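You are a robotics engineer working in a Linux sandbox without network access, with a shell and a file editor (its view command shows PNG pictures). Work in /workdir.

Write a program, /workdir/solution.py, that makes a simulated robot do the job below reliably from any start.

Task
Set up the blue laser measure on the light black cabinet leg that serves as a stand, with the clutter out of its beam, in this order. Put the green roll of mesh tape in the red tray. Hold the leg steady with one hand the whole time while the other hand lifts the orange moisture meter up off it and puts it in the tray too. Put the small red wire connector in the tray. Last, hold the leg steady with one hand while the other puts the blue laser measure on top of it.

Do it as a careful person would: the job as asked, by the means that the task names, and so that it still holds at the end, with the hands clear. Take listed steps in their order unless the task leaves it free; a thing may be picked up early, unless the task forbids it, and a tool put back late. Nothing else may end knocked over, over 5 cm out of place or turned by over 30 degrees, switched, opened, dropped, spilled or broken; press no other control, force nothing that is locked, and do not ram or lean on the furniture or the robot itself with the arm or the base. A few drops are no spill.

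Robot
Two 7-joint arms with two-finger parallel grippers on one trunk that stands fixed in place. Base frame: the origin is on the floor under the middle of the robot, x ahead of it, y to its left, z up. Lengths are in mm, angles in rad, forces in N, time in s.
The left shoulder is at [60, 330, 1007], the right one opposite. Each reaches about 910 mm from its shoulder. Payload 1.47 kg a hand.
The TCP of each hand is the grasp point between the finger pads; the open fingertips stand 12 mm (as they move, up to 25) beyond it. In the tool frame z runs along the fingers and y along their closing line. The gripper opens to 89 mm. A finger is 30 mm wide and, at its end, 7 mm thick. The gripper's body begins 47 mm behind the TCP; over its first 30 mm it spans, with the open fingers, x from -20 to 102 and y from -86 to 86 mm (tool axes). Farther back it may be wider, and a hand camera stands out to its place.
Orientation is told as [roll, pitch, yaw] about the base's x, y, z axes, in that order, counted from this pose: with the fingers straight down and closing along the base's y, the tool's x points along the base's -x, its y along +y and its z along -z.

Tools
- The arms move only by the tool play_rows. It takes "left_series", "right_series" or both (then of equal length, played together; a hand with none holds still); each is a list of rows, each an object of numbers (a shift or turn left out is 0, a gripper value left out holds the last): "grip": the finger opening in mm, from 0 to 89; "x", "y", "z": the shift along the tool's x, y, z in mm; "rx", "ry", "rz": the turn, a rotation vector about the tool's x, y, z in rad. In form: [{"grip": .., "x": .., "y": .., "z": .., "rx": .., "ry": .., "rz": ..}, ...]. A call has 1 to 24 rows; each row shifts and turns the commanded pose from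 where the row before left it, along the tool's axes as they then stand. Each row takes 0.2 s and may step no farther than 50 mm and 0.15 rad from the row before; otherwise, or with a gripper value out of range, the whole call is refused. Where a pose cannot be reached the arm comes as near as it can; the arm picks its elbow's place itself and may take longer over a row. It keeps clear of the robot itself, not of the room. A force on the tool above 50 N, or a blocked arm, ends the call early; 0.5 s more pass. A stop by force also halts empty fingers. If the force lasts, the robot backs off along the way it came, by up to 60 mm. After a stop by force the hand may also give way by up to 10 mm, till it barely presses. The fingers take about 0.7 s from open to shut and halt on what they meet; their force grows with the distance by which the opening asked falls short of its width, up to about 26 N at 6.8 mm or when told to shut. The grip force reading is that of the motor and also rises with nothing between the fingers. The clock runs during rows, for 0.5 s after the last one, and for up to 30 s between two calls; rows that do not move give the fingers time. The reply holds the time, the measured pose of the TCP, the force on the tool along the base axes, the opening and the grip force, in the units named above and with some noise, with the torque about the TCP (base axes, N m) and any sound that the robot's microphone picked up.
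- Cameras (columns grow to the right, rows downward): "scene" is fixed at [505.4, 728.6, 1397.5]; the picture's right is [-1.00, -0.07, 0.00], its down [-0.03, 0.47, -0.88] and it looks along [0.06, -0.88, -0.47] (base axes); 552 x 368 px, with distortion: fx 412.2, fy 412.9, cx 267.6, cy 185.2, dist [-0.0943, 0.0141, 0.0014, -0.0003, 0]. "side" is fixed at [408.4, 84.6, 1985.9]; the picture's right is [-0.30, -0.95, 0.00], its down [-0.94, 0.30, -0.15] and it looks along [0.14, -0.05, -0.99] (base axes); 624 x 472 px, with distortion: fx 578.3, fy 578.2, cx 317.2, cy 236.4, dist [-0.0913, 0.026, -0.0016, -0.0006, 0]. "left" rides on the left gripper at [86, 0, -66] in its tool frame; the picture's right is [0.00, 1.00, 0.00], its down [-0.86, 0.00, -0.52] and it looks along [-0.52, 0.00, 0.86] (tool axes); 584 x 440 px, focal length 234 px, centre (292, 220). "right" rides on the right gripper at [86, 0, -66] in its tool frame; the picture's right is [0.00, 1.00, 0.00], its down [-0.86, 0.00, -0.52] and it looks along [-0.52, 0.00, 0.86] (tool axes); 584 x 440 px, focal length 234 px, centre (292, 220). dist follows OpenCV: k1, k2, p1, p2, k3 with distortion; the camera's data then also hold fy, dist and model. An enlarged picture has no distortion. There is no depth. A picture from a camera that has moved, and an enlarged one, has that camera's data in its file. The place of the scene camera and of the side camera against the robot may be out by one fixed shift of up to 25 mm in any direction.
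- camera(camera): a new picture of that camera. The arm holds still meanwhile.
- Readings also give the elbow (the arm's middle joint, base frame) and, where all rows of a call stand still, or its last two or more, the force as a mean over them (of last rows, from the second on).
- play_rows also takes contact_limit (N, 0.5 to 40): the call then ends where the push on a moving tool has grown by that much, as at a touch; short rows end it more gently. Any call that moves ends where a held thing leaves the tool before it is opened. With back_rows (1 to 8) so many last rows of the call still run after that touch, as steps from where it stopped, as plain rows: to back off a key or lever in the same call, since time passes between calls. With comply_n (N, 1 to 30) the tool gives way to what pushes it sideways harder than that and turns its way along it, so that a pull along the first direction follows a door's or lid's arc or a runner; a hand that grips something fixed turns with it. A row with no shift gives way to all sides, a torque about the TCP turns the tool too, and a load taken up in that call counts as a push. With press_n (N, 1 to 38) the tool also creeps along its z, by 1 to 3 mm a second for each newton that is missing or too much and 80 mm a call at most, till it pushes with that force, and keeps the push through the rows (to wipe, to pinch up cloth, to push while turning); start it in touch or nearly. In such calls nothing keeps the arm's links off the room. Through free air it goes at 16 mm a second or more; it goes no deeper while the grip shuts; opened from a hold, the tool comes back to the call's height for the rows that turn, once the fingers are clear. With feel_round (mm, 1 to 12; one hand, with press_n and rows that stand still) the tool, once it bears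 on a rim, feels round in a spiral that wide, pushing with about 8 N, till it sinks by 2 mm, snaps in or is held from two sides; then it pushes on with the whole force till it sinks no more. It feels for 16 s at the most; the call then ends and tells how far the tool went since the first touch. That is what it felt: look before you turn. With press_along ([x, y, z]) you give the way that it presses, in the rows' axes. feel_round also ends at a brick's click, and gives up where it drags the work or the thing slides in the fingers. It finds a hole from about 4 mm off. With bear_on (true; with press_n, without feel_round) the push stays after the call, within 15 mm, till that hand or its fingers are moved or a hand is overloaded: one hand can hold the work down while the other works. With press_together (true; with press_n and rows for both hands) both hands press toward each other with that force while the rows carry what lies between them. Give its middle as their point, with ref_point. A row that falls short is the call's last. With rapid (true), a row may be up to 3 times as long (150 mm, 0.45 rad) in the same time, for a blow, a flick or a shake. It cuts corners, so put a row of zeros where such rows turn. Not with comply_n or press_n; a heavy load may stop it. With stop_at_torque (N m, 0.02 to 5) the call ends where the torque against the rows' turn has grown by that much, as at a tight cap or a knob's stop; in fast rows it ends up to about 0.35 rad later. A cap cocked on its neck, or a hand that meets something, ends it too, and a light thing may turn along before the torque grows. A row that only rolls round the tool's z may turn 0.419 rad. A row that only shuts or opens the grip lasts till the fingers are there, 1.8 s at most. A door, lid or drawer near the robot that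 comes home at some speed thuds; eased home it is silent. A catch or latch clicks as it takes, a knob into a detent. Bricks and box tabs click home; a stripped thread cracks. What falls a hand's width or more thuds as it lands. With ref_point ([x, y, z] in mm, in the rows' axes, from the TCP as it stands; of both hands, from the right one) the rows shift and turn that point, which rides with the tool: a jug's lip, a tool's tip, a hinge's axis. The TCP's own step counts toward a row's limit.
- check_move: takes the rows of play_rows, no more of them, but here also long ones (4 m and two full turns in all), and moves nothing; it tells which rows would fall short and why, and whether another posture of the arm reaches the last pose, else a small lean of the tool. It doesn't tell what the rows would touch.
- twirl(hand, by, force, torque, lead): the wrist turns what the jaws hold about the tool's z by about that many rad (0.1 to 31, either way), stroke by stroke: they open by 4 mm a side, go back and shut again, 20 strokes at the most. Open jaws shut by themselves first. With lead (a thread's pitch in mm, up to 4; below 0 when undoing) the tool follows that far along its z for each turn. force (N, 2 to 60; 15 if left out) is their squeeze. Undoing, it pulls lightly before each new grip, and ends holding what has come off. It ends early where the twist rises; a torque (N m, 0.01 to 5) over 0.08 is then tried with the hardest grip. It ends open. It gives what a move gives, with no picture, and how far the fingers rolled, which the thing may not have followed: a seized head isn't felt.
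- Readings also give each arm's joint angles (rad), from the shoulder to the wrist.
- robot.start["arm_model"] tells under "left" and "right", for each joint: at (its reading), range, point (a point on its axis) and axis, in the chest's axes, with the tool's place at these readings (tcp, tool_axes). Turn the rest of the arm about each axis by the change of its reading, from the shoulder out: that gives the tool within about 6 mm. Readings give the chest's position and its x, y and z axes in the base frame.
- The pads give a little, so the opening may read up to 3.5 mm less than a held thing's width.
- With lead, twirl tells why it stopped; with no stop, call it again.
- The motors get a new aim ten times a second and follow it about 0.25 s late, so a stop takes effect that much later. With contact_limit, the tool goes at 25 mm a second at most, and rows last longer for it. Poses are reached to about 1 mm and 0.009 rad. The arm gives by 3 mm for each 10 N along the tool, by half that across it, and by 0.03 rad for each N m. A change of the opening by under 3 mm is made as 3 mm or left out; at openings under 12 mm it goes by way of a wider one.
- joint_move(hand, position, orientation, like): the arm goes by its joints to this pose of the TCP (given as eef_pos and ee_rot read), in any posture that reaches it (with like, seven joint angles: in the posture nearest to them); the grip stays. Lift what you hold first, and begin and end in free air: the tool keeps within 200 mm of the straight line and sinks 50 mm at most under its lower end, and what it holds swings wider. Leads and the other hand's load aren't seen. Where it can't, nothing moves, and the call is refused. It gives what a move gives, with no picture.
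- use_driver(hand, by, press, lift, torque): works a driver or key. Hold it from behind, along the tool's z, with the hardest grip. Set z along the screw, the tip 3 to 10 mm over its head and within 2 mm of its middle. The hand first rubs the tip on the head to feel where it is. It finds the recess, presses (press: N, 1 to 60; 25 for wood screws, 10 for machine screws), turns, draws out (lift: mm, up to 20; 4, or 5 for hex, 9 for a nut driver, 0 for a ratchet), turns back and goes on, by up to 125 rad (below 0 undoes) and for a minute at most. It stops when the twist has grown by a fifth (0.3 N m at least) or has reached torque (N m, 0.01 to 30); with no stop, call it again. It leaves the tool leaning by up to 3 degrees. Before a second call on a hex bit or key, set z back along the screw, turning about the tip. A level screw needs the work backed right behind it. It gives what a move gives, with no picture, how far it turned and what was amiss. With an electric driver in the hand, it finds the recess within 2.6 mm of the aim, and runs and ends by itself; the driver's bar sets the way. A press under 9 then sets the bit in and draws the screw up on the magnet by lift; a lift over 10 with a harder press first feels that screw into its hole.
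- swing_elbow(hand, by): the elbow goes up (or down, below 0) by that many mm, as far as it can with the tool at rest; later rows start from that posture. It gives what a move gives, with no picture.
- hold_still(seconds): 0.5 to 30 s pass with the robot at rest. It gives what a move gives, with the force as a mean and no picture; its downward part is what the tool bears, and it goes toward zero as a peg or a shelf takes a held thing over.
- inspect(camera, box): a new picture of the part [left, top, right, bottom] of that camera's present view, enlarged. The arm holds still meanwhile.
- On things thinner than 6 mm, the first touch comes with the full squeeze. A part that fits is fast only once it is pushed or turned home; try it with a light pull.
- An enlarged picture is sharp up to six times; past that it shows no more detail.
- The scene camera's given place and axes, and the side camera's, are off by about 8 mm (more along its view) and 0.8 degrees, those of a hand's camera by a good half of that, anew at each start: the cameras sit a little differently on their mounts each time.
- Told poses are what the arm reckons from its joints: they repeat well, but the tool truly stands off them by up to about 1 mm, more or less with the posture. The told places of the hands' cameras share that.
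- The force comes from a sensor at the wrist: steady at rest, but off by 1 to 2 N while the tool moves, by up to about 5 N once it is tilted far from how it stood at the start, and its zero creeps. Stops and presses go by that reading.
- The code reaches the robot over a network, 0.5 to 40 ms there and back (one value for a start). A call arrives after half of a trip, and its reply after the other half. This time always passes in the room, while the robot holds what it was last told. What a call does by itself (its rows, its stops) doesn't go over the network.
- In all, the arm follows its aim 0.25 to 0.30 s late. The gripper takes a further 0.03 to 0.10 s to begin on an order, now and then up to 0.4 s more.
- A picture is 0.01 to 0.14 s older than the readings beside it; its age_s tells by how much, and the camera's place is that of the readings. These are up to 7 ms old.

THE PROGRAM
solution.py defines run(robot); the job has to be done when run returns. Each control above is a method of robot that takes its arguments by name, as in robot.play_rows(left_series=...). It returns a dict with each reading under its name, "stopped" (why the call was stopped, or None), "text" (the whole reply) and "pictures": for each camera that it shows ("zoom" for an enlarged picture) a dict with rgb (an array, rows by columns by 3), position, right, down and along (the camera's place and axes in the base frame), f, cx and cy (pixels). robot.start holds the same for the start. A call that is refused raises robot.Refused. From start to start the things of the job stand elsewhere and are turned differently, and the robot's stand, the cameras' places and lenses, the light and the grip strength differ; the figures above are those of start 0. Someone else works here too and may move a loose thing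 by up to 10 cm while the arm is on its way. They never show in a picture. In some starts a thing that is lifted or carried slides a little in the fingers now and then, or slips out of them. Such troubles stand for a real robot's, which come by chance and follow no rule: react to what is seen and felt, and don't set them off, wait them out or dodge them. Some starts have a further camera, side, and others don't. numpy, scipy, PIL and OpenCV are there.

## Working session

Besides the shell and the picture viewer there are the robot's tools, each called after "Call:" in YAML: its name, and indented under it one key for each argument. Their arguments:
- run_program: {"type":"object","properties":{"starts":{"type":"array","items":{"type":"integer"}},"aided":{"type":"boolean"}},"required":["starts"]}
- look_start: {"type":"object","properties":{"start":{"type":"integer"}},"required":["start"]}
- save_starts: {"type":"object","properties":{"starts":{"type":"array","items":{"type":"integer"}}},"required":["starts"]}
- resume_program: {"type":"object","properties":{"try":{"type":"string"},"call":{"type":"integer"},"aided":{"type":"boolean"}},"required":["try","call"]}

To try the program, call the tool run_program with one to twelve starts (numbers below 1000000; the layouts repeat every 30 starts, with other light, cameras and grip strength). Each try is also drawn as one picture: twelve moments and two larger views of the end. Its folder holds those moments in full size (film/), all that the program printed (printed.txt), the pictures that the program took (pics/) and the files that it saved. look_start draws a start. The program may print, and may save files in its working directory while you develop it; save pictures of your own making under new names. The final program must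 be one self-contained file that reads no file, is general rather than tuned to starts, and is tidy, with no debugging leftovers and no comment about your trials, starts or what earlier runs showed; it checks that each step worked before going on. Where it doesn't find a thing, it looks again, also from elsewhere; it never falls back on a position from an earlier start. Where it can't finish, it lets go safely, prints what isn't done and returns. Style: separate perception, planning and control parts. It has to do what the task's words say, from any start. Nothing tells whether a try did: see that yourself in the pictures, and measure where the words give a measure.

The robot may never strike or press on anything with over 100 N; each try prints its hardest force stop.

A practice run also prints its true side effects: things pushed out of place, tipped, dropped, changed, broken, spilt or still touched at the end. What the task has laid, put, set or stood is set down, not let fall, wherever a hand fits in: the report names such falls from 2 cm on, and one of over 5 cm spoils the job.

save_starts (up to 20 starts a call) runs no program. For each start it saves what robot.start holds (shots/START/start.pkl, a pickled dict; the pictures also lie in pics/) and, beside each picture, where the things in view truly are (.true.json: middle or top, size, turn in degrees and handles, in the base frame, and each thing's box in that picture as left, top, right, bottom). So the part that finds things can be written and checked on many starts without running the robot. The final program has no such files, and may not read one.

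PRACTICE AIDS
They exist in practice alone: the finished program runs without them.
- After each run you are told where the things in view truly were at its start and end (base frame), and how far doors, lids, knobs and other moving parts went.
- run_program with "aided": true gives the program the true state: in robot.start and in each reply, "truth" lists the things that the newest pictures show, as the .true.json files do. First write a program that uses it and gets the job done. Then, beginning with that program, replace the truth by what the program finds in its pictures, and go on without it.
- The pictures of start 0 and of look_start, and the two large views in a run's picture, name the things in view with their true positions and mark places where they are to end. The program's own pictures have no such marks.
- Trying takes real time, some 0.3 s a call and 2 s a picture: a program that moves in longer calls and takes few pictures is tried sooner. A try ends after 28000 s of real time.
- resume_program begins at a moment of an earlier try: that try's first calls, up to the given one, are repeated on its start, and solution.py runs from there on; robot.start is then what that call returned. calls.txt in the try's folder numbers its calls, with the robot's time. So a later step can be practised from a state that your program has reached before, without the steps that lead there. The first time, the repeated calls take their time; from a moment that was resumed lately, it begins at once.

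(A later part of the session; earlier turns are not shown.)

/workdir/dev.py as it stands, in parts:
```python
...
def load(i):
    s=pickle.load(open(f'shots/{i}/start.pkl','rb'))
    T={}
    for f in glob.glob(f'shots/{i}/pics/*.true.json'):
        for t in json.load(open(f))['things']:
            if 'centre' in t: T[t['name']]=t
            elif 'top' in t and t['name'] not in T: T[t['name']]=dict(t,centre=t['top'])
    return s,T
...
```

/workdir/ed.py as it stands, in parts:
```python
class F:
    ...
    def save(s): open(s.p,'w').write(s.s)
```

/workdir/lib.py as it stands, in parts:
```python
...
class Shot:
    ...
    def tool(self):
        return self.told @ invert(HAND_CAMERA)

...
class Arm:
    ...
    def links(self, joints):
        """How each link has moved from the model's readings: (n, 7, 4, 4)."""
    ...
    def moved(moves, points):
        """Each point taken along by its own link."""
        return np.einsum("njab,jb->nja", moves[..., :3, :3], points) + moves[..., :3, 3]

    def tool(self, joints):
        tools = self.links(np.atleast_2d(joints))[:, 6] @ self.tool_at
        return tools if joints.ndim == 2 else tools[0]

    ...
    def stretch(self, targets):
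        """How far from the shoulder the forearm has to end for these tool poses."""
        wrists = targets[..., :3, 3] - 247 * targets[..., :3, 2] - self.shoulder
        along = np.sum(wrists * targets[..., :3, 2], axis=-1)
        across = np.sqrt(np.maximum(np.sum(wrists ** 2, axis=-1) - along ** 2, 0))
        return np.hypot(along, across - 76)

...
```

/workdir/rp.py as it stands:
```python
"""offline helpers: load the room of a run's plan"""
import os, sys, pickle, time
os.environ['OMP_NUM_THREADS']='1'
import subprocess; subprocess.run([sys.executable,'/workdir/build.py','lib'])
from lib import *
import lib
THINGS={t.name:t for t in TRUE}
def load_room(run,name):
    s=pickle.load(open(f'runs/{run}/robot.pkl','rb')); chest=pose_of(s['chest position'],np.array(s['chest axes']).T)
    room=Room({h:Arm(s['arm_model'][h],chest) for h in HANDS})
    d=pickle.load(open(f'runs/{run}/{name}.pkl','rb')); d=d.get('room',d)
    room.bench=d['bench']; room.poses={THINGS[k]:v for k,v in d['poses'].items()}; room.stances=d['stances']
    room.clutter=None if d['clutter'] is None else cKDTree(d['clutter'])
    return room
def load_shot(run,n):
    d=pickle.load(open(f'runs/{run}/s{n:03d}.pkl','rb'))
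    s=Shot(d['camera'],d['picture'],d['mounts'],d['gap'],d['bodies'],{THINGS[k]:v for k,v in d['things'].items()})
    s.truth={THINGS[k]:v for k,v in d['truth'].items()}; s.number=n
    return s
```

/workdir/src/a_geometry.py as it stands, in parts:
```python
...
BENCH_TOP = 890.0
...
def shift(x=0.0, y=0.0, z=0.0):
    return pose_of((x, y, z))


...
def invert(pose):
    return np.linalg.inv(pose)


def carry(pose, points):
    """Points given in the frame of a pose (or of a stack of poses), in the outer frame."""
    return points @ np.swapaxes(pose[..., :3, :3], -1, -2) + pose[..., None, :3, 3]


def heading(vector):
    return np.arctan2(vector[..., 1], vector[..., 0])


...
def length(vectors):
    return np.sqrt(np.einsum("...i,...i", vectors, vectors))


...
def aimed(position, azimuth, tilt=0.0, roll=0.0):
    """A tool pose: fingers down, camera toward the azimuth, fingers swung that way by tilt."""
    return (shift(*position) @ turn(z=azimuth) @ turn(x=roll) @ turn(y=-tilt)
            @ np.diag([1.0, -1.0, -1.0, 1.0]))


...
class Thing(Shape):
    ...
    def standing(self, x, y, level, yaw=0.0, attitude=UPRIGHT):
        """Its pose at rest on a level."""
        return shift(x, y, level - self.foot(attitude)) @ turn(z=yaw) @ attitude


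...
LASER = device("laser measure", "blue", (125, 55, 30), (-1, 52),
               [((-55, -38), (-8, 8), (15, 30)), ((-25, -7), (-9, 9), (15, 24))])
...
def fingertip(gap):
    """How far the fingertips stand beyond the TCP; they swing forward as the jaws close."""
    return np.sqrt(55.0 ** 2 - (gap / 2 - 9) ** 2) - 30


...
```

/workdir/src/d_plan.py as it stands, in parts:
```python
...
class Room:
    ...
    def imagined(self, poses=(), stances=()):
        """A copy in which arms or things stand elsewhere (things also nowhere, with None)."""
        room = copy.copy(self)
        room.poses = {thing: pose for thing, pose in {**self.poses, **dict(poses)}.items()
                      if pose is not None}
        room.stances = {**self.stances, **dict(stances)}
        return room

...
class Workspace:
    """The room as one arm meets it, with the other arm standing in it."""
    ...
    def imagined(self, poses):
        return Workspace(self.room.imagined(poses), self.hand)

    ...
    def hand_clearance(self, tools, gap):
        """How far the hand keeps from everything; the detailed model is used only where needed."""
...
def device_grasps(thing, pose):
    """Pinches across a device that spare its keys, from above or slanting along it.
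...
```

```bash
cd /workdir && ls runs/035_start136/*.pkl | grep '/p[0-9]' | tr '\n' ' '; cat > q45.py <<'E'
from rp import *
import glob
run='035_start136'
name=sorted(glob.glob(f'runs/{run}/p[0-9]*.pkl'))[-1].split('/')[-1][:-4]
room=load_room(run,name)
for k,v in room.poses.items(): print(k.name, v[:3,3], np.degrees(heading(v[:,0])))
print('bench',room.bench[:3,3],np.degrees(heading(room.bench[:,0])))
arm=room.arms['left']; print(arm.shoulder, arm.low, arm.high)
for yaw in (45,225):
    pose=LASER.standing(1019,95,BENCH_TOP,np.radians(yaw))
    print('yaw',yaw,'local',carry(invert(room.bench),pose[None,:3,3]))
    r=room.imagined({LASER:pose}); sp=Workspace(r,'left')
    g=list(device_grasps(LASER,pose)); print('best grasp stretch', arm.stretch(np.array([x.tool for x in g])).min())
    for local in [(18,0),(38,0),(55,0),(55,20),(55,-20),(-30,20),(-30,-20),(-57,20),(-57,-20),(0,20),(0,-20)]:
        p=carry(pose,np.array([[*local,15.]]))[0]
        out=[]
        for tilt in (56,62,67,72,76):
            t=aimed(p,heading(p-arm.shoulder),np.radians(tilt))@shift(15,0,1-fingertip(0))
            out.append('%d: %.0f/%.0f'%(tilt,arm.stretch(t[None])[0],sp.hand_clearance((shift(z=8)@t)[None],0)[0]))
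        print(local, '%.0f'%length(p-arm.shoulder), out)
# stretch against elbow
for e in (0.9,0.66,0.55,0.45,0.4,0.35,0.3,0.2):
    q=np.array([0,1.2,0,e,0,0.5,0.]); t=arm.tool(q); print(e, '%.1f'%arm.stretch(t[None])[0], '%.1f'%length(arm.moved(arm.links(q[None]),arm.points)[0,4]-arm.shoulder))
E
python q45.py; grep -n "def aimed" -A8 src/a_geometry.py; python - <<'E'
import pickle
s=pickle.load(open('/workdir/runs/035_start136/robot.pkl','rb'))
m=s['arm_model']['left']
for k in m: print(k,m[k])
E
```

```text
runs/035_start136/p01.pkl runs/035_start136/p02.pkl runs/035_start136/p03.pkl runs/035_start136/p04.pkl runs/035_start136/p05.pkl runs/035_start136/p06.pkl red tray [427.7 -20.5 920. ] 51.28636877955693
laser measure [684.6 265.  905. ] 60.974883239797535
cabinet leg [657.2 121.1 940. ] 3.799586304734597e-07
mesh tape [453.1  18.5 919. ] 11.28474573115547
moisture meter [373.5 -77.6 908. ] -30.479717871162997
wire connector [451.3  17.3 907. ] -8.720408701741636
bench [232.1 -22.1 890. ] -135.0
[  60.   330.2 1007. ] [-2.9 -1.9 -2.9  0.7 -2.9 -1.5 -2.9] [2.9 1.9 2.9 3.  2.9 3.  2.9]
yaw 45 local [[-639.2  473.7   15. ]]
best grasp stretch 764.8751085204152
(18, 0) 1001 ['56: 739/7', '62: 730/8', '67: 725/8', '72: 724/8', '76: 724/8']
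(38, 0) 1011 ['56: 750/7', '62: 740/8', '67: 736/8', '72: 734/8', '76: 735/8']
(55, 0) 1021 ['56: 759/7', '62: 750/8', '67: 745/8', '72: 744/8', '76: 744/8']
(55, 20) 1004 ['56: 742/7', '62: 733/8', '67: 729/8', '72: 727/8', '76: 728/8']
(55, -20) 1037 ['56: 776/7', '62: 767/8', '67: 762/8', '72: 760/8', '76: 761/8']
(-30, 20) 959 ['56: 697/6', '62: 688/6', '67: 683/6', '72: 682/7', '76: 683/7']
(-30, -20) 993 ['56: 732/4', '62: 722/2', '67: 718/1', '72: 716/-1', '76: 717/-1']
(-57, 20) 946 ['56: 683/6', '62: 674/7', '67: 670/7', '72: 668/8', '76: 669/1']
(-57, -20) 981 ['56: 719/2', '62: 710/2', '67: 705/1', '72: 704/1', '76: 704/1']
(0, 20) 974 ['56: 712/7', '62: 703/7', '67: 699/7', '72: 697/7', '76: 698/7']
(0, -20) 1008 ['56: 747/7', '62: 737/6', '67: 733/5', '72: 731/5', '76: 732/4']
yaw 225 local [[-639.2  473.7   15. ]]
best grasp stretch 764.8751085204153
(18, 0) 982 ['56: 720/7', '62: 711/8', '67: 707/8', '72: 705/8', '76: 706/8']
(38, 0) 972 ['56: 710/7', '62: 701/8', '67: 697/8', '72: 695/8', '76: 696/8']
(55, 0) 964 ['56: 702/7', '62: 693/8', '67: 688/8', '72: 687/8', '76: 688/8']
(55, 20) 982 ['56: 720/7', '62: 711/8', '67: 706/8', '72: 704/8', '76: 705/8']
(55, -20) 947 ['56: 684/7', '62: 675/8', '67: 671/8', '72: 669/8', '76: 670/2']
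(-30, 20) 1024 ['56: 762/3', '62: 753/3', '67: 748/2', '72: 747/1', '76: 748/1']
(-30, -20) 990 ['56: 728/6', '62: 719/6', '67: 715/6', '72: 713/6', '76: 714/6']
(-57, 20) 1038 ['56: 777/4', '62: 768/2', '67: 763/1', '72: 761/-1', '76: 762/-2']
(-57, -20) 1005 ['56: 744/3', '62: 734/4', '67: 730/4', '72: 728/5', '76: 729/6']
(0, 20) 1008 ['56: 747/6', '62: 737/6', '67: 733/6', '72: 731/6', '76: 732/6']
(0, -20) 974 ['56: 712/7', '62: 703/8', '67: 699/8', '72: 697/8', '76: 698/8']
0.9 628.5 628.7
0.66 643.1 643.3
0.55 646.7 647.0
0.45 648.3 648.6
0.4 648.5 648.8
0.35 648.3 648.6
0.3 647.7 648.0
0.2 645.3 645.6
107:def aimed(position, azimuth, tilt=0.0, roll=0.0):
108-    """A tool pose: fingers down, camera toward the azimuth, fingers swung that way by tilt."""
109-    return (shift(*position) @ turn(z=azimuth) @ turn(x=roll) @ turn(y=-tilt)
110-            @ np.diag([1.0, -1.0, -1.0, 1.0]))
111-
112-
113-def ring(radius, z, count=32):
114-    angle = np.arange(count) * 2 * np.pi / count
115-    return np.c_[radius * np.cos(angle), radius * np.sin(angle), np.full(count, z)]
at [1.13708, -0.34907, -0.43179, 1.57132, -0.15149, 1.88461, -2.45655]
range [[-3.05433, 3.05433], [-2.02458, 2.05949], [-3.05433, 3.05433], [-0.05236, 3.15905], [-3.05433, 3.05433], [-1.65806, 3.10669], [-3.05433, 3.05433]]
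point [[60.0, 330.0, 0.0], [60.0, 330.0, 0.0], [17.9, 420.9, 275.3], [56.6, 389.5, 291.6], [298.4, 208.5, 470.7], [298.4, 208.5, 470.7], [357.6, 160.6, 373.9]]
axis [[0.0, 0.0, -1.0], [0.9074, 0.4203, 0.0], [0.1438, -0.3104, -0.9397], [0.6589, 0.7385, -0.1431], [-0.7384, 0.5987, -0.3103], [0.6297, 0.7768, 0.0004], [-0.0015, 0.0007, 1.0]]
slides [False, False, False, False, False, False, False]
tcp [357.9, 160.5, 224.1]
tool_axes [[-1.0, -0.0039, -0.0015], [-0.0039, 1.0, -0.0007], [0.0015, -0.0007, -1.0]]
```

View /workdir/runs/043_start201/film.png

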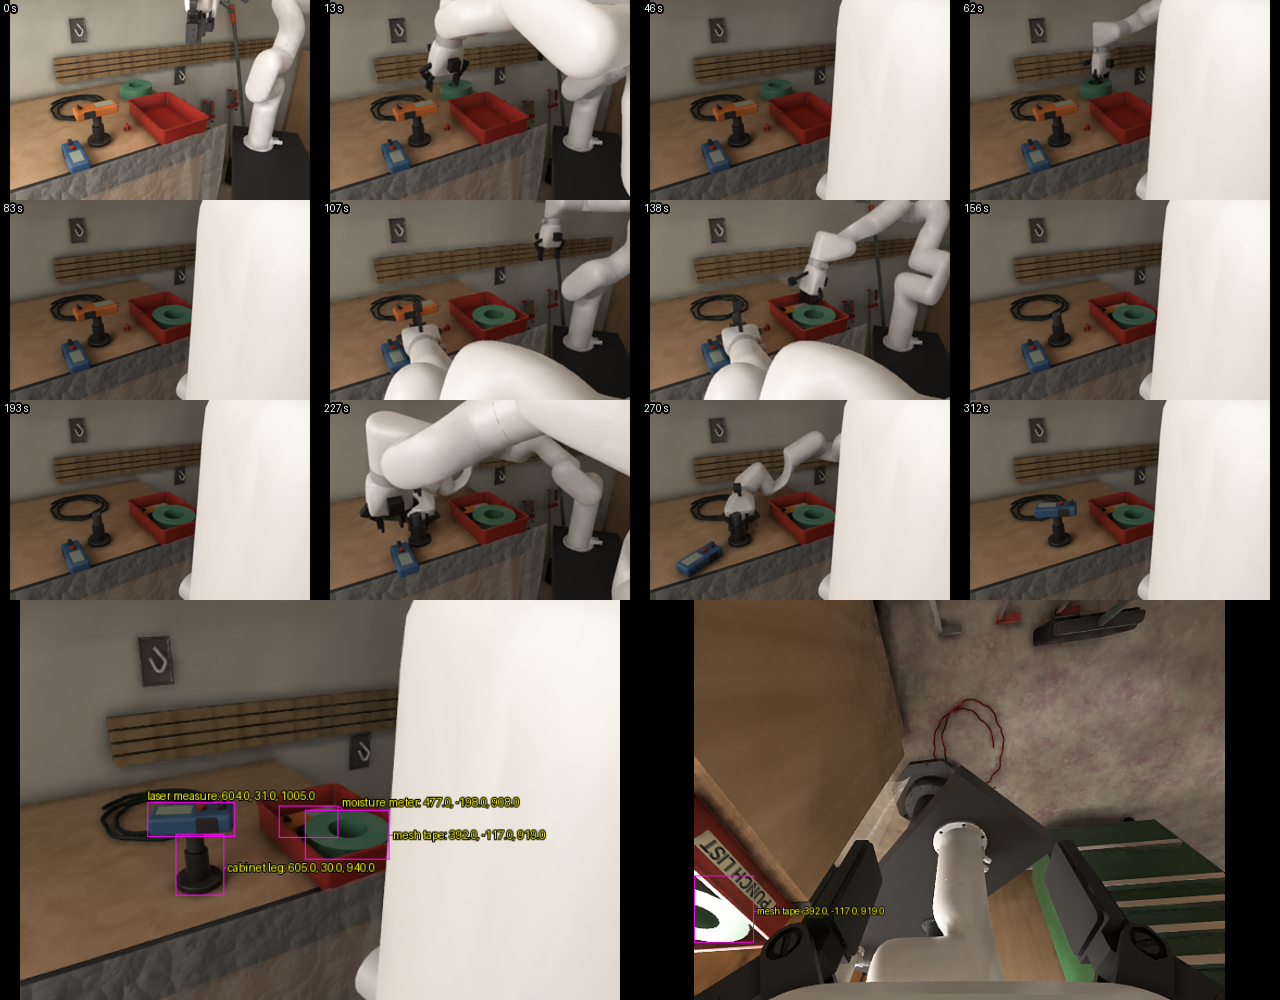

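```bash
cd /workdir && sed -n 128,206p runs/043_start201/calls.txt | awk '{printf "%s:%s:%s  ",$1,$2,substr($4,1,4)}'; echo; ls runs/043_start201/pics/*.png | tail -48 | xargs -n1 basename | tr '\n' ' '
```

```text
128:203.1:came  129:205.7:play  130:205.7:came  131:208.2:play  132:208.3:came  133:211.4:play  134:212.3:play  135:215.0:join  136:215.1:came  137:218.3:play  138:218.3:came  139:220.7:play  140:220.7:came  141:224.1:play  142:225.3:play  143:225.4:came  144:227.4:play  145:227.5:came  146:229.4:join  147:230.6:play  148:230.7:came  149:233.2:join  150:233.2:came  151:233.3:came  152:235.5:play  153:237.5:join  154:237.5:came  155:239.9:play  156:239.9:came  157:242.4:play  158:242.5:came  159:245.4:play  160:246.6:play  161:246.7:came  162:248.8:play  163:248.8:came  164:251.0:play  165:251.1:came  166:253.5:play  167:253.6:came  168:254.4:play  169:256.6:play  170:258.5:play  171:260.7:play  172:263.1:play  173:265.9:join  174:266.8:play  175:266.9:came  176:269.5:join  177:269.6:came  178:269.6:came  179:272.0:play  180:274.8:join  181:274.9:came  182:277.9:play  183:277.9:came  184:279.8:play  185:279.8:came  186:283.9:play  187:285.1:play  188:285.2:came  189:287.3:play  190:287.3:came  191:289.4:play  192:289.4:came  193:291.5:play  194:291.5:came  195:292.6:play  196:294.8:play  197:296.6:play  198:298.9:play  199:299.0:came  200:301.6:join  201:302.6:play  202:304.9:play  203:307.5:play  204:307.6:came  205:310.6:join  206:311.6:play  
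093_right.png 096_right.png 098_right.png 104_right.png 110_left.png 115_scene.png 116_side.png 121_right.png 123_right.png 125_right.png 128_right.png 131_right.png 133_right.png 135_right.png 141_right.png 145_scene.png 146_side.png 149_right.png 152_right.png 154_right.png 156_right.png 161_left.png 163_left.png 165_left.png 168_left.png 171_left.png 174_left.png 176_scene.png 177_side.png 180_left.png 182_left.png 184_left.png 188_left.png 190_left.png 192_left.png 194_left.png 203_left.png 205_scene.png 206_side.png 209_left.png 211_left.png 213_left.png 217_left.png 219_left.png 221_left.png 223_left.png 229_left.png 234_right.png 
```

```bash
cd /workdir && python - <<'E'
from PIL import Image, ImageDraw
import json
ns=['165','168','171','174','180','184','188','190','192','194','203','209']
m=Image.new('RGB',(400*4,300*3))
for i,n in enumerate(ns):
    im=Image.open(f'runs/043_start201/pics/{n}_left.png').resize((400,300)); ImageDraw.Draw(im).text((4,4),n,fill='yellow')
    m.paste(im,((i%4)*400,(i//4)*300))
    d=json.load(open(f'runs/043_start201/pics/{n}_left.json')); print(n,{k:d[k] for k in d if k in('position','along')})
m.save('/workdir/pics/mm201.png')
E
```

```text
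165 {'position': [640.9, 126.2, 1016.1], 'along': [-0.0917, 0.0813, -0.9924]}
168 {'position': [640.3, 126.1, 1028.2], 'along': [-0.0934, 0.0824, -0.9922]}
171 {'position': [639.4, 126.2, 1131.3], 'along': [-0.0862, 0.0872, -0.9924]}
174 {'position': [554.3, 157.4, 1133.0], 'along': [0.0649, -0.0228, -0.9977]}
180 {'position': [602.9, 134.7, 1088.7], 'along': [-0.2283, 0.2381, -0.944]}
184 {'position': [615.3, 122.0, 1000.4], 'along': [-0.2294, 0.2358, -0.9444]}
188 {'position': [615.4, 122.0, 1011.7], 'along': [-0.2275, 0.236, -0.9447]}
190 {'position': [614.9, 122.0, 1053.6], 'along': [-0.2272, 0.2357, -0.945]}
192 {'position': [636.1, 120.0, 1052.5], 'along': [-0.0831, 0.3164, -0.9449]}
194 {'position': [651.8, 135.2, 1051.3], 'along': [0.0827, 0.3214, -0.9433]}
203 {'position': [617.3, 175.9, 1133.1], 'along': [0.0639, -0.0186, -0.9978]}
209 {'position': [658.7, 159.6, 1100.8], 'along': [-0.0354, -0.1186, -0.9923]}
```

View /workdir/pics/mm201.png

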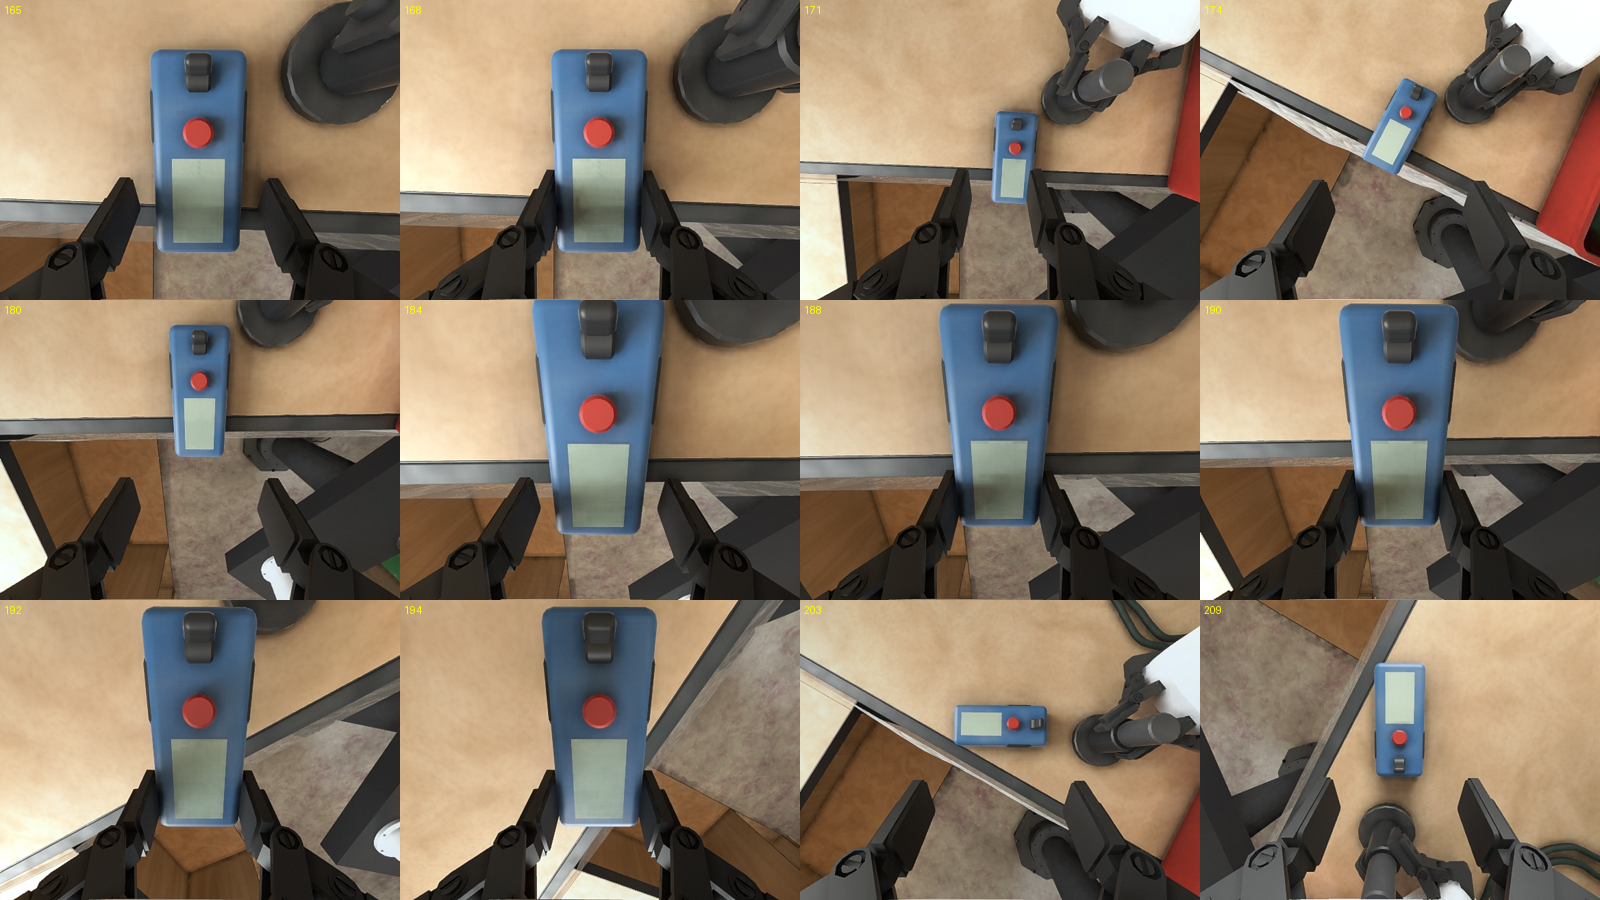

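Call:
run_program:
  starts: [206,207,208,209,210,211,212,213,214,215,216,217]
  aided: false

```text
start 206: the program ran to its end; ended at 266 s after 172 calls; force stops 0; side effects: none; picture: runs/044_start206/film.png
truly, at the start (base frame, mm): mesh tape middle [720.0, -263.0, 915.0], turned -40.0 degrees; punch list tray top [508.0, -74.0, 894.0], turned 140.0 degrees; cabinet leg middle [741.0, 37.0, 940.0], turned -135.0 degrees; moisture meter middle [736.0, 32.0, 1004.0], turned -135.0 degrees; wire connector middle [814.0, 97.0, 903.0], turned 75.0 degrees; laser measure middle [921.0, 194.0, 905.0], turned -31.0 degrees; punch list tray middle [508.0, -74.0, 920.0], turned 140.0 degrees
truly, at the end (base frame, mm): mesh tape middle [477.0, -42.0, 919.0], turned 69.0 degrees; punch list tray top [508.0, -74.0, 894.0], turned 140.0 degrees; cabinet leg middle [742.0, 37.0, 940.0], turned -136.0 degrees; moisture meter middle [564.0, -123.0, 908.0], turned -138.0 degrees; wire connector middle [476.0, -39.0, 907.0], turned 116.0 degrees; laser measure middle [742.0, 36.0, 1005.0], turned 0.0 degrees
truly, parts that move: moisture meter power switch turns from 0 (shut) to 50 (open) degrees: -0 at the start, -0 to -0 on the way, -0 at the end; laser measure power switch turns from 0 (shut) to 50 (open) degrees: 0 at the start, 0 to 0 on the way, -0 at the end; laser measure measure key slides from 0 (shut) to 4 (open) mm: -0 at the start, -0 to -0 on the way, -0 at the end
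Trying again to put the mesh tape in the red tray: the mesh tape is not where it was
All four steps are done.

start 207: the program ran to its end; ended at 399 s after 211 calls; force stops 0; side effects: none; picture: runs/044_start207/film.png
truly, at the start (base frame, mm): mesh tape middle [704.0, -370.0, 915.0], turned -160.0 degrees; punch list tray top [458.0, -130.0, 894.0], turned 50.0 degrees; cabinet leg middle [677.0, 30.0, 940.0], turned -135.0 degrees; moisture meter middle [672.0, 25.0, 1004.0], turned -135.0 degrees; wire connector middle [636.0, 127.0, 903.0], turned -155.0 degrees; laser measure middle [817.0, 375.0, 905.0], turned -115.0 degrees; moisture meter power switch middle [713.0, 65.0, 1025.0], turned to -0.0 degrees (shut 0.0, open 50.0); punch list tray middle [458.0, -130.0, 920.0], turned 50.0 degrees
truly, at the end (base frame, mm): mesh tape middle [433.0, -169.0, 919.0], turned -138.0 degrees; punch list tray top [458.0, -130.0, 894.0], turned 50.0 degrees; cabinet leg middle [677.0, 30.0, 940.0], turned -143.0 degrees; moisture meter middle [505.0, -70.0, 908.0], turned 150.0 degrees; wire connector middle [438.0, -168.0, 907.0], turned 176.0 degrees; laser measure middle [678.0, 29.0, 1005.0], turned -170.0 degrees
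truly, parts that move: moisture meter power switch turns from 0 (shut) to 50 (open) degrees: -0 at the start, -0 to -0 on the way, -0 at the end; bar clamp screw handle turns from 0 (shut) to 2160 (open) degrees: 0 at the start, 0 to 0 on the way, 0 at the end; laser measure measure key slides from 0 (shut) to 4 (open) mm: -0 at the start, -0 to -0 on the way, -0 at the end; laser measure power switch turns from 0 (shut) to 50 (open) degrees: 0 at the start, 0 to 0 on the way, -0 at the end
Trying again to put the moisture meter in the red tray: the cabinet leg is not where it was
Trying again to put the moisture meter in the red tray: there is no way to set the moisture meter down
Trying again to put the moisture meter in the red tray: there is no way to set the moisture meter down
All four steps are done.

start 208: the program ran to its end; ended at 327 s after 188 calls; force stops 0; side effects: none; picture: runs/044_start208/film.png
truly, at the start (base frame, mm): mesh tape middle [597.0, 155.0, 915.0], turned 177.0 degrees; punch list tray top [372.0, 200.0, 894.0], turned 0.0 degrees; cabinet leg middle [372.0, 450.0, 940.0], turned -90.0 degrees; moisture meter middle [372.0, 442.0, 1004.0], turned -90.0 degrees; wire connector middle [415.0, 328.0, 903.0], turned -48.0 degrees; laser measure middle [501.0, 691.0, 905.0], turned 163.0 degrees; moisture meter power switch middle [372.0, 500.0, 1025.0], turned to -0.0 degrees (shut 0.0, open 50.0); punch list tray middle [372.0, 200.0, 920.0], turned 0.0 degrees; laser measure measure key middle [517.0, 686.0, 924.0], slid to -0.0 (shut 0.0, open 4.0); laser measure power switch middle [547.0, 677.0, 927.0], turned to 0.0 degrees (shut 0.0, open 50.0)
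truly, at the end (base frame, mm): mesh tape middle [326.0, 205.0, 919.0], turned -98.0 degrees; cabinet leg middle [371.0, 450.0, 940.0], turned -91.0 degrees; moisture meter middle [451.0, 201.0, 908.0], turned -98.0 degrees; wire connector middle [327.0, 205.0, 907.0], turned -48.0 degrees; laser measure middle [372.0, 449.0, 1005.0], turned -120.0 degrees; laser measure measure key middle [380.0, 463.0, 1024.0], slid to -0.0 (shut 0.0, open 4.0); laser measure power switch middle [396.0, 491.0, 1027.0], turned to -0.0 degrees (shut 0.0, open 50.0); moisture meter power switch middle [460.0, 259.0, 929.0], turned to -0.0 degrees (shut 0.0, open 50.0); punch list tray middle [372.0, 200.0, 920.0], turned 0.0 degrees
truly, parts that move: moisture meter power switch turns from 0 (shut) to 50 (open) degrees: -0 at the start, -0 to -0 on the way, -0 at the end; laser measure measure key slides from 0 (shut) to 4 (open) mm: -0 at the start, -0 to -0 on the way, -0 at the end; laser measure power switch turns from 0 (shut) to 50 (open) degrees: 0 at the start, 0 to 0 on the way, -0 at the end
All four steps are done.

start 209: the program ran to its end; ended at 349 s after 188 calls; force stops 0; side effects: none; picture: runs/044_start209/film.png
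truly, at the start (base frame, mm): mesh tape middle [690.0, -284.0, 915.0], turned 79.0 degrees; punch list tray top [451.0, 16.0, 894.0], turned 47.0 degrees; cabinet leg middle [624.0, 154.0, 940.0], turned -135.0 degrees; moisture meter middle [619.0, 148.0, 1004.0], turned -135.0 degrees; wire connector middle [694.0, 210.0, 903.0], turned 88.0 degrees; laser measure middle [771.0, 248.0, 905.0], turned -65.0 degrees; moisture meter power switch middle [660.0, 189.0, 1025.0], turned to -0.0 degrees (shut 0.0, open 50.0); punch list tray middle [451.0, 16.0, 920.0], turned 47.0 degrees
truly, at the end (base frame, mm): mesh tape middle [424.0, -22.0, 919.0], turned 136.0 degrees; punch list tray top [451.0, 16.0, 894.0], turned 47.0 degrees; cabinet leg middle [626.0, 153.0, 940.0], turned -136.0 degrees; moisture meter middle [505.0, 73.0, 908.0], turned 145.0 degrees; wire connector middle [425.0, -21.0, 907.0], turned 95.0 degrees; laser measure middle [628.0, 153.0, 1005.0], turned 20.0 degrees
truly, parts that move: moisture meter power switch turns from 0 (shut) to 50 (open) degrees: -0 at the start, -0 to -0 on the way, -0 at the end; laser measure measure key slides from 0 (shut) to 4 (open) mm: -0 at the start, -0 to -0 on the way, -0 at the end; laser measure power switch turns from 0 (shut) to 50 (open) degrees: 0 at the start, 0 to 0 on the way, -0 at the end
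All four steps are done.

start 210: the program ran to its end; ended at 508 s after 241 calls; force stops 0; side effects: none; picture: runs/044_start210/film.png
truly, at the start (base frame, mm): mesh tape middle [691.0, -322.0, 915.0], turned -83.0 degrees; punch list tray top [529.0, -105.0, 894.0], turned -45.0 degrees; cabinet leg middle [706.0, 72.0, 940.0], turned -135.0 degrees; moisture meter middle [700.0, 67.0, 1004.0], turned -135.0 degrees; wire connector middle [601.0, 47.0, 903.0], turned 110.0 degrees; laser measure middle [735.0, 214.0, 905.0], turned -9.0 degrees; punch list tray middle [529.0, -105.0, 920.0], turned -45.0 degrees; moisture meter power switch middle [741.0, 108.0, 1025.0], turned to -0.0 degrees (shut 0.0, open 50.0); laser measure power switch middle [688.0, 222.0, 927.0], turned to 0.0 degrees (shut 0.0, open 50.0)
truly, at the end (base frame, mm): mesh tape middle [556.0, -140.0, 919.0], turned -84.0 degrees; punch list tray top [529.0, -105.0, 894.0], turned -45.0 degrees; cabinet leg middle [633.0, 56.0, 940.0], turned -133.0 degrees; moisture meter middle [473.0, -48.0, 908.0], turned -127.0 degrees; wire connector middle [564.0, -139.0, 907.0], turned 115.0 degrees; laser measure middle [634.0, 54.0, 1005.0], turned 50.0 degrees
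truly, parts that move: moisture meter power switch turns from 0 (shut) to 50 (open) degrees: -0 at the start, -0 to -0 on the way, -0 at the end; laser measure power switch turns from 0 (shut) to 50 (open) degrees: 0 at the start, 0 to 0 on the way, -0 at the end; laser measure measure key slides from 0 (shut) to 4 (open) mm: -0 at the start, -0 to -0 on the way, -0 at the end
Trying again to put the laser measure on the cabinet leg: the laser measure slipped out of the fingers
Trying again to put the laser measure on the cabinet leg: the cabinet leg is not where it was
All four steps are done.

start 211: the program ran to its end; ended at 302 s after 181 calls; force stops 0; side effects: none; picture: runs/044_start211/film.png
truly, at the start (base frame, mm): mesh tape middle [634.0, -329.0, 915.0], turned -119.0 degrees; punch list tray top [436.0, -82.0, 894.0], turned -45.0 degrees; cabinet leg middle [612.0, 95.0, 940.0], turned -135.0 degrees; moisture meter middle [607.0, 90.0, 1004.0], turned -135.0 degrees; wire connector middle [593.0, 20.0, 903.0], turned 94.0 degrees; laser measure middle [918.0, 336.0, 905.0], turned 121.0 degrees; punch list tray middle [436.0, -82.0, 920.0], turned -45.0 degrees; moisture meter power switch middle [648.0, 130.0, 1025.0], turned to -0.0 degrees (shut 0.0, open 50.0)
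truly, at the end (base frame, mm): mesh tape middle [406.0, -46.0, 919.0], turned -93.0 degrees; cabinet leg middle [611.0, 96.0, 940.0], turned -127.0 degrees; moisture meter middle [488.0, -138.0, 908.0], turned -143.0 degrees; wire connector middle [409.0, -46.0, 907.0], turned 175.0 degrees; laser measure middle [613.0, 94.0, 1005.0], turned -160.0 degrees
truly, parts that move: moisture meter power switch turns from 0 (shut) to 50 (open) degrees: -0 at the start, -0 to -0 on the way, -0 at the end; laser measure measure key slides from 0 (shut) to 4 (open) mm: -0 at the start, -0 to -0 on the way, -0 at the end; laser measure power switch turns from 0 (shut) to 50 (open) degrees: 0 at the start, 0 to 0 on the way, -0 at the end
All four steps are done.

start 212: the program ran to its end; ended at 263 s after 159 calls; force stops 0; side effects: none; picture: runs/044_start212/film.png
truly, at the start (base frame, mm): mesh tape middle [659.0, -287.0, 915.0], turned 67.0 degrees; punch list tray top [450.0, -97.0, 894.0], turned -45.0 degrees; cabinet leg middle [627.0, 80.0, 940.0], turned -135.0 degrees; moisture meter middle [622.0, 75.0, 1004.0], turned -135.0 degrees; wire connector middle [713.0, 37.0, 903.0], turned -157.0 degrees; laser measure middle [695.0, 231.0, 905.0], turned -87.0 degrees; punch list tray middle [450.0, -97.0, 920.0], turned -45.0 degrees; moisture meter power switch middle [663.0, 116.0, 1025.0], turned to -0.0 degrees (shut 0.0, open 50.0)
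truly, at the end (base frame, mm): mesh tape middle [421.0, -62.0, 919.0], turned 132.0 degrees; cabinet leg middle [627.0, 80.0, 940.0], turned -135.0 degrees; moisture meter middle [503.0, -152.0, 908.0], turned -143.0 degrees; wire connector middle [422.0, -65.0, 907.0], turned -167.0 degrees; laser measure middle [627.0, 79.0, 1005.0], turned -100.0 degrees
truly, parts that move: moisture meter power switch turns from 0 (shut) to 50 (open) degrees: -0 at the start, -0 to -0 on the way, -0 at the end; laser measure measure key slides from 0 (shut) to 4 (open) mm: -0 at the start, -0 to -0 on the way, -0 at the end; laser measure power switch turns from 0 (shut) to 50 (open) degrees: 0 at the start, 0 to 0 on the way, -0 at the end
All four steps are done.

start 213: the program ran to its end; ended at 311 s after 175 calls; force stops 0; side effects: none; picture: runs/044_start213/film.png
truly, at the start (base frame, mm): mesh tape middle [682.0, -296.0, 915.0], turned 103.0 degrees; punch list tray top [446.0, -44.0, 894.0], turned 147.0 degrees; cabinet leg middle [622.0, 156.0, 940.0], turned -135.0 degrees; moisture meter middle [616.0, 151.0, 1004.0], turned -135.0 degrees; wire connector middle [542.0, 91.0, 903.0], turned 169.0 degrees; laser measure middle [836.0, 328.0, 905.0], turned -74.0 degrees; moisture meter power switch middle [657.0, 192.0, 1025.0], turned to -0.0 degrees (shut 0.0, open 50.0); punch list tray middle [446.0, -44.0, 920.0], turned 147.0 degrees
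truly, at the end (base frame, mm): mesh tape middle [411.0, -15.0, 919.0], turned -160.0 degrees; cabinet leg middle [621.0, 156.0, 940.0], turned -135.0 degrees; moisture meter middle [511.0, -88.0, 908.0], turned -132.0 degrees; wire connector middle [411.0, -16.0, 907.0], turned 175.0 degrees; laser measure middle [622.0, 155.0, 1005.0], turned -110.0 degrees
truly, parts that move: moisture meter power switch turns from 0 (shut) to 50 (open) degrees: -0 at the start, -0 to -0 on the way, -0 at the end; laser measure measure key slides from 0 (shut) to 4 (open) mm: -0 at the start, -0 to -0 on the way, -0 at the end; laser measure power switch turns from 0 (shut) to 50 (open) degrees: 0 at the start, 0 to 0 on the way, -0 at the end
All four steps are done.

start 214: the program ran to its end; ended at 345 s after 181 calls; force stops 0; side effects: none; picture: runs/044_start214/film.png
truly, at the start (base frame, mm): mesh tape middle [636.0, -307.0, 915.0], turned 47.0 degrees; punch list tray top [420.0, -202.0, 894.0], turned -40.0 degrees; cabinet leg middle [668.0, -32.0, 940.0], turned -135.0 degrees; moisture meter middle [663.0, -37.0, 1004.0], turned -135.0 degrees; wire connector middle [782.0, 4.0, 903.0], turned -91.0 degrees; laser measure middle [931.0, 97.0, 905.0], turned -131.0 degrees; punch list tray middle [420.0, -202.0, 920.0], turned -40.0 degrees
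truly, at the end (base frame, mm): mesh tape middle [382.0, -177.0, 919.0], turned -23.0 degrees; cabinet leg middle [669.0, -32.0, 940.0], turned -137.0 degrees; moisture meter middle [472.0, -251.0, 908.0], turned -130.0 degrees; wire connector middle [368.0, -175.0, 900.0], turned -92.0 degrees; laser measure middle [668.0, -30.0, 1005.0], turned -170.0 degrees; punch list tray middle [420.0, -202.0, 920.0], turned -40.0 degrees
truly, parts that move: moisture meter power switch turns from 0 (shut) to 50 (open) degrees: -0 at the start, -0 to -0 on the way, -0 at the end; laser measure measure key slides from 0 (shut) to 4 (open) mm: -0 at the start, -0 to -0 on the way, -0 at the end; laser measure power switch turns from 0 (shut) to 50 (open) degrees: 0 at the start, 0 to 0 on the way, -0 at the end
All four steps are done.

start 215: the program ran to its end; ended at 284 s after 160 calls; force stops 0; side effects: none; picture: runs/044_start215/film.png
truly, at the start (base frame, mm): mesh tape middle [750.0, -293.0, 915.0], turned 40.0 degrees; punch list tray top [454.0, -75.0, 894.0], turned -43.0 degrees; cabinet leg middle [699.0, 79.0, 940.0], turned -135.0 degrees; moisture meter middle [694.0, 73.0, 1004.0], turned -135.0 degrees; wire connector middle [637.0, -145.0, 903.0], turned 50.0 degrees; laser measure middle [723.0, 218.0, 905.0], turned -3.0 degrees; punch list tray middle [454.0, -75.0, 920.0], turned -43.0 degrees; moisture meter power switch middle [735.0, 114.0, 1025.0], turned to -0.0 degrees (shut 0.0, open 50.0)
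truly, at the end (base frame, mm): mesh tape middle [417.0, -47.0, 919.0], turned -11.0 degrees; cabinet leg middle [700.0, 79.0, 940.0], turned -144.0 degrees; moisture meter middle [513.0, -128.0, 908.0], turned -141.0 degrees; wire connector middle [410.0, -45.0, 907.0], turned 127.0 degrees; laser measure middle [701.0, 78.0, 1005.0], turned 10.0 degrees
truly, parts that move: moisture meter power switch turns from 0 (shut) to 50 (open) degrees: -0 at the start, -0 to -0 on the way, -0 at the end; laser measure power switch turns from 0 (shut) to 50 (open) degrees: 0 at the start, 0 to 0 on the way, -0 at the end; laser measure measure key slides from 0 (shut) to 4 (open) mm: -0 at the start, -0 to -0 on the way, -0 at the end
All four steps are done.

start 216: the program ran to its end; ended at 285 s after 163 calls; force stops 0; side effects: none; picture: runs/044_start216/film.png
truly, at the start (base frame, mm): mesh tape middle [639.0, -326.0, 915.0], turned -60.0 degrees; punch list tray top [441.0, -88.0, 894.0], turned -45.0 degrees; cabinet leg middle [618.0, 89.0, 940.0], turned -135.0 degrees; moisture meter middle [613.0, 84.0, 1004.0], turned -135.0 degrees; wire connector middle [651.0, -54.0, 903.0], turned 46.0 degrees; laser measure middle [783.0, 282.0, 905.0], turned -2.0 degrees; punch list tray middle [441.0, -88.0, 920.0], turned -45.0 degrees; moisture meter power switch middle [653.0, 125.0, 1025.0], turned to -0.0 degrees (shut 0.0, open 50.0)
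truly, at the end (base frame, mm): mesh tape middle [411.0, -52.0, 919.0], turned -66.0 degrees; punch list tray top [441.0, -88.0, 894.0], turned -45.0 degrees; cabinet leg middle [618.0, 89.0, 940.0], turned -135.0 degrees; moisture meter middle [492.0, -143.0, 908.0], turned -135.0 degrees; wire connector middle [413.0, -51.0, 907.0], turned 39.0 degrees; laser measure middle [618.0, 88.0, 1005.0], turned 50.0 degrees
truly, parts that move: moisture meter power switch turns from 0 (shut) to 50 (open) degrees: -0 at the start, -0 to -0 on the way, -0 at the end; laser measure power switch turns from 0 (shut) to 50 (open) degrees: 0 at the start, 0 to 0 on the way, -0 at the end; laser measure measure key slides from 0 (shut) to 4 (open) mm: -0 at the start, -0 to -0 on the way, -0 at the end
All four steps are done.

start 217: the program ran to its end; ended at 361 s after 202 calls; force stops 0; side effects: none; picture: runs/044_start217/film.png
truly, at the start (base frame, mm): mesh tape middle [700.0, -366.0, 915.0], turned 177.0 degrees; punch list tray top [487.0, -134.0, 894.0], turned -45.0 degrees; cabinet leg middle [664.0, 43.0, 940.0], turned -135.0 degrees; moisture meter middle [659.0, 38.0, 1004.0], turned -135.0 degrees; wire connector middle [550.0, 6.0, 903.0], turned -112.0 degrees; laser measure middle [926.0, 299.0, 905.0], turned -76.0 degrees; moisture meter power switch middle [699.0, 79.0, 1025.0], turned to -0.0 degrees (shut 0.0, open 50.0); punch list tray middle [487.0, -134.0, 920.0], turned -45.0 degrees
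truly, at the end (base frame, mm): mesh tape middle [452.0, -106.0, 919.0], turned 128.0 degrees; punch list tray top [487.0, -134.0, 894.0], turned -45.0 degrees; cabinet leg middle [664.0, 43.0, 940.0], turned -134.0 degrees; moisture meter middle [538.0, -186.0, 908.0], turned -134.0 degrees; wire connector middle [451.0, -106.0, 907.0], turned -97.0 degrees; laser measure middle [663.0, 43.0, 1005.0], turned -100.0 degrees
truly, parts that move: moisture meter power switch turns from 0 (shut) to 50 (open) degrees: -0 at the start, -0 to -0 on the way, -0 at the end; laser measure measure key slides from 0 (shut) to 4 (open) mm: -0 at the start, -0 to -0 on the way, -0 at the end; laser measure power switch turns from 0 (shut) to 50 (open) degrees: 0 at the start, 0 to 0 on the way, -0 at the end
All four steps are done.
```

View /workdir/runs/044_start207/film.png

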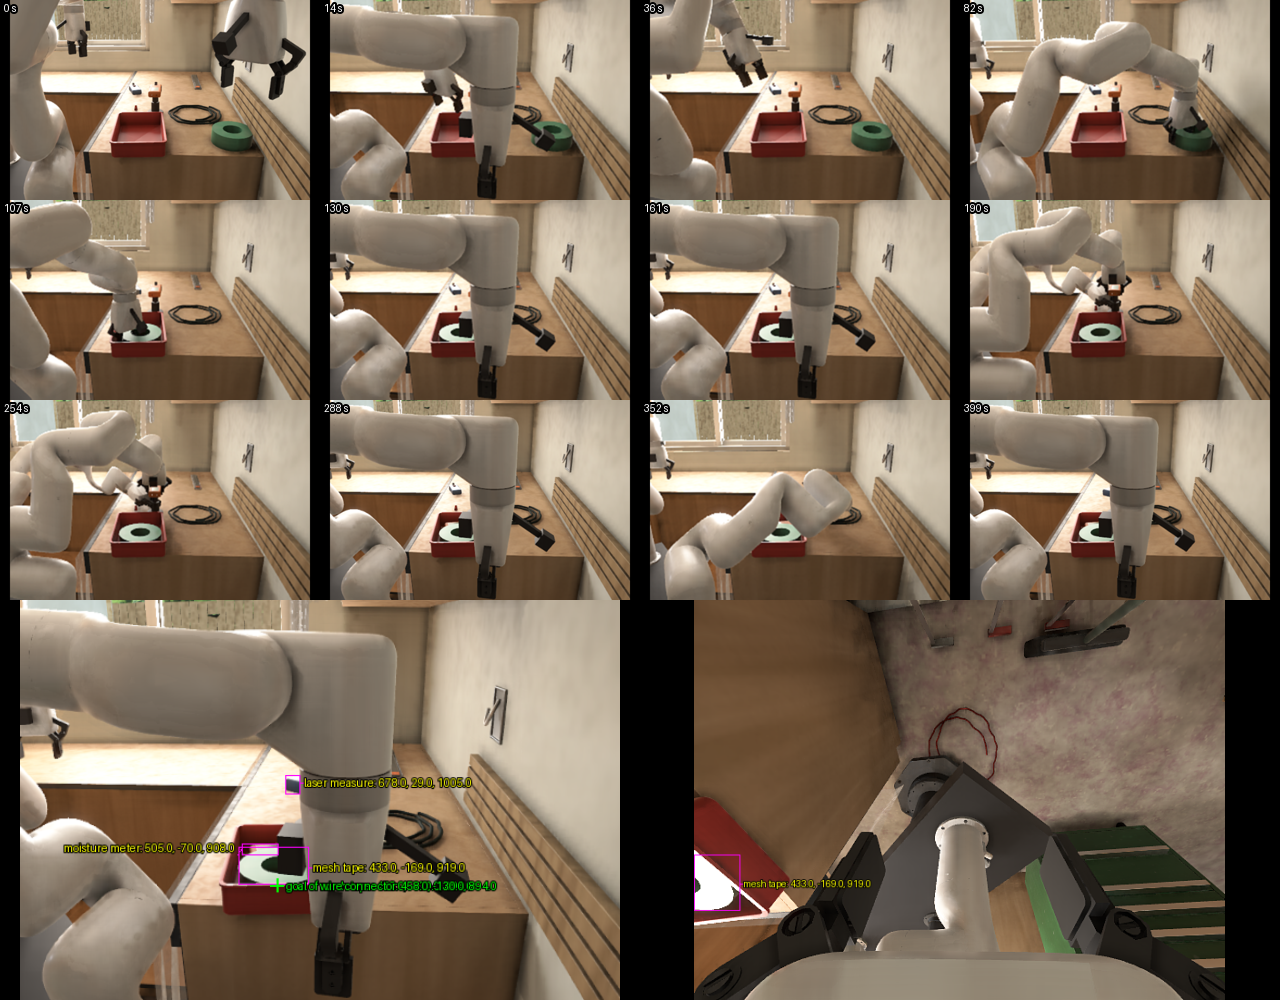

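```bash
cd /workdir && sed -n 50,150p runs/044_start207/calls.txt | awk '{printf "%s:%s:%s  ",$1,$2,substr($4,1,4)}'; echo; ls runs/044_start207/pics/*.png | sed -n 18,85p | xargs -n1 basename | tr '\n' ' '
```

```text
50:111.7:play  51:111.7:came  52:113.2:join  53:115.5:join  54:116.5:play  55:116.5:came  56:116.6:came  57:130.4:play  58:133.3:join  59:133.3:came  60:136.9:play  61:136.9:came  62:138.1:hold  63:138.1:came  64:139.3:hold  65:141.8:play  66:144.8:join  67:145.8:play  68:145.8:came  69:145.8:came  70:161.4:play  71:164.4:join  72:164.4:came  73:168.0:play  74:168.0:came  75:170.4:play  76:170.4:came  77:172.8:play  78:172.9:came  79:175.9:play  80:176.8:play  81:179.5:join  82:180.8:join  83:180.8:came  84:183.2:play  85:183.2:came  86:185.7:play  87:185.7:came  88:188.5:play  89:189.7:play  90:189.7:came  91:193.2:came  92:215.2:play  93:217.4:play  94:217.4:came  95:220.8:play  96:222.3:join  97:223.5:join  98:224.4:play  99:224.5:came  100:225.7:came  101:228.0:join  102:230.4:join  103:230.4:came  104:235.7:join  105:237.2:join  106:239.1:join  107:239.1:came  108:239.2:came  109:243.7:play  110:246.3:join  111:246.4:came  112:249.0:play  113:249.0:came  114:251.4:play  115:251.4:came  116:254.2:play  117:255.4:play  118:255.4:came  119:256.1:came  120:258.6:play  121:258.6:came  122:261.0:play  123:261.0:came  124:261.9:play  125:264.9:play  126:266.5:play  127:268.2:play  128:270.6:play  129:270.6:came  130:273.3:play  131:275.3:join  132:277.6:join  133:278.5:play  134:281.1:play  135:283.7:play  136:283.7:came  137:287.0:join  138:287.9:play  139:288.0:came  140:288.0:came  141:293.1:play  142:296.5:join  143:299.1:join  144:301.3:join  145:301.4:came  146:303.8:play  147:303.8:came  148:306.2:play  149:306.2:came  150:309.5:play  
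053_right.png 056_right.png 063_right.png 068_scene.png 069_side.png 073_left.png 075_left.png 078_left.png 084_scene.png 085_side.png 089_left.png 091_left.png 094_left.png 096_left.png 102_right.png 104_right.png 106_right.png 110_right.png 111_right.png 115_right.png 120_right.png 121_right.png 125_right.png 129_scene.png 130_side.png 133_right.png 135_right.png 137_right.png 141_right.png 142_right.png 144_right.png 146_right.png 153_right.png 161_left.png 164_scene.png 165_side.png 170_right.png 173_right.png 175_right.png 178_right.png 180_right.png 182_right.png 184_right.png 191_right.png 194_scene.png 195_side.png 199_right.png 201_right.png 203_right.png 205_right.png 211_left.png 213_left.png 215_left.png 218_left.png 220_left.png 223_left.png 225_left.png 231_left.png 238_right.png 
```

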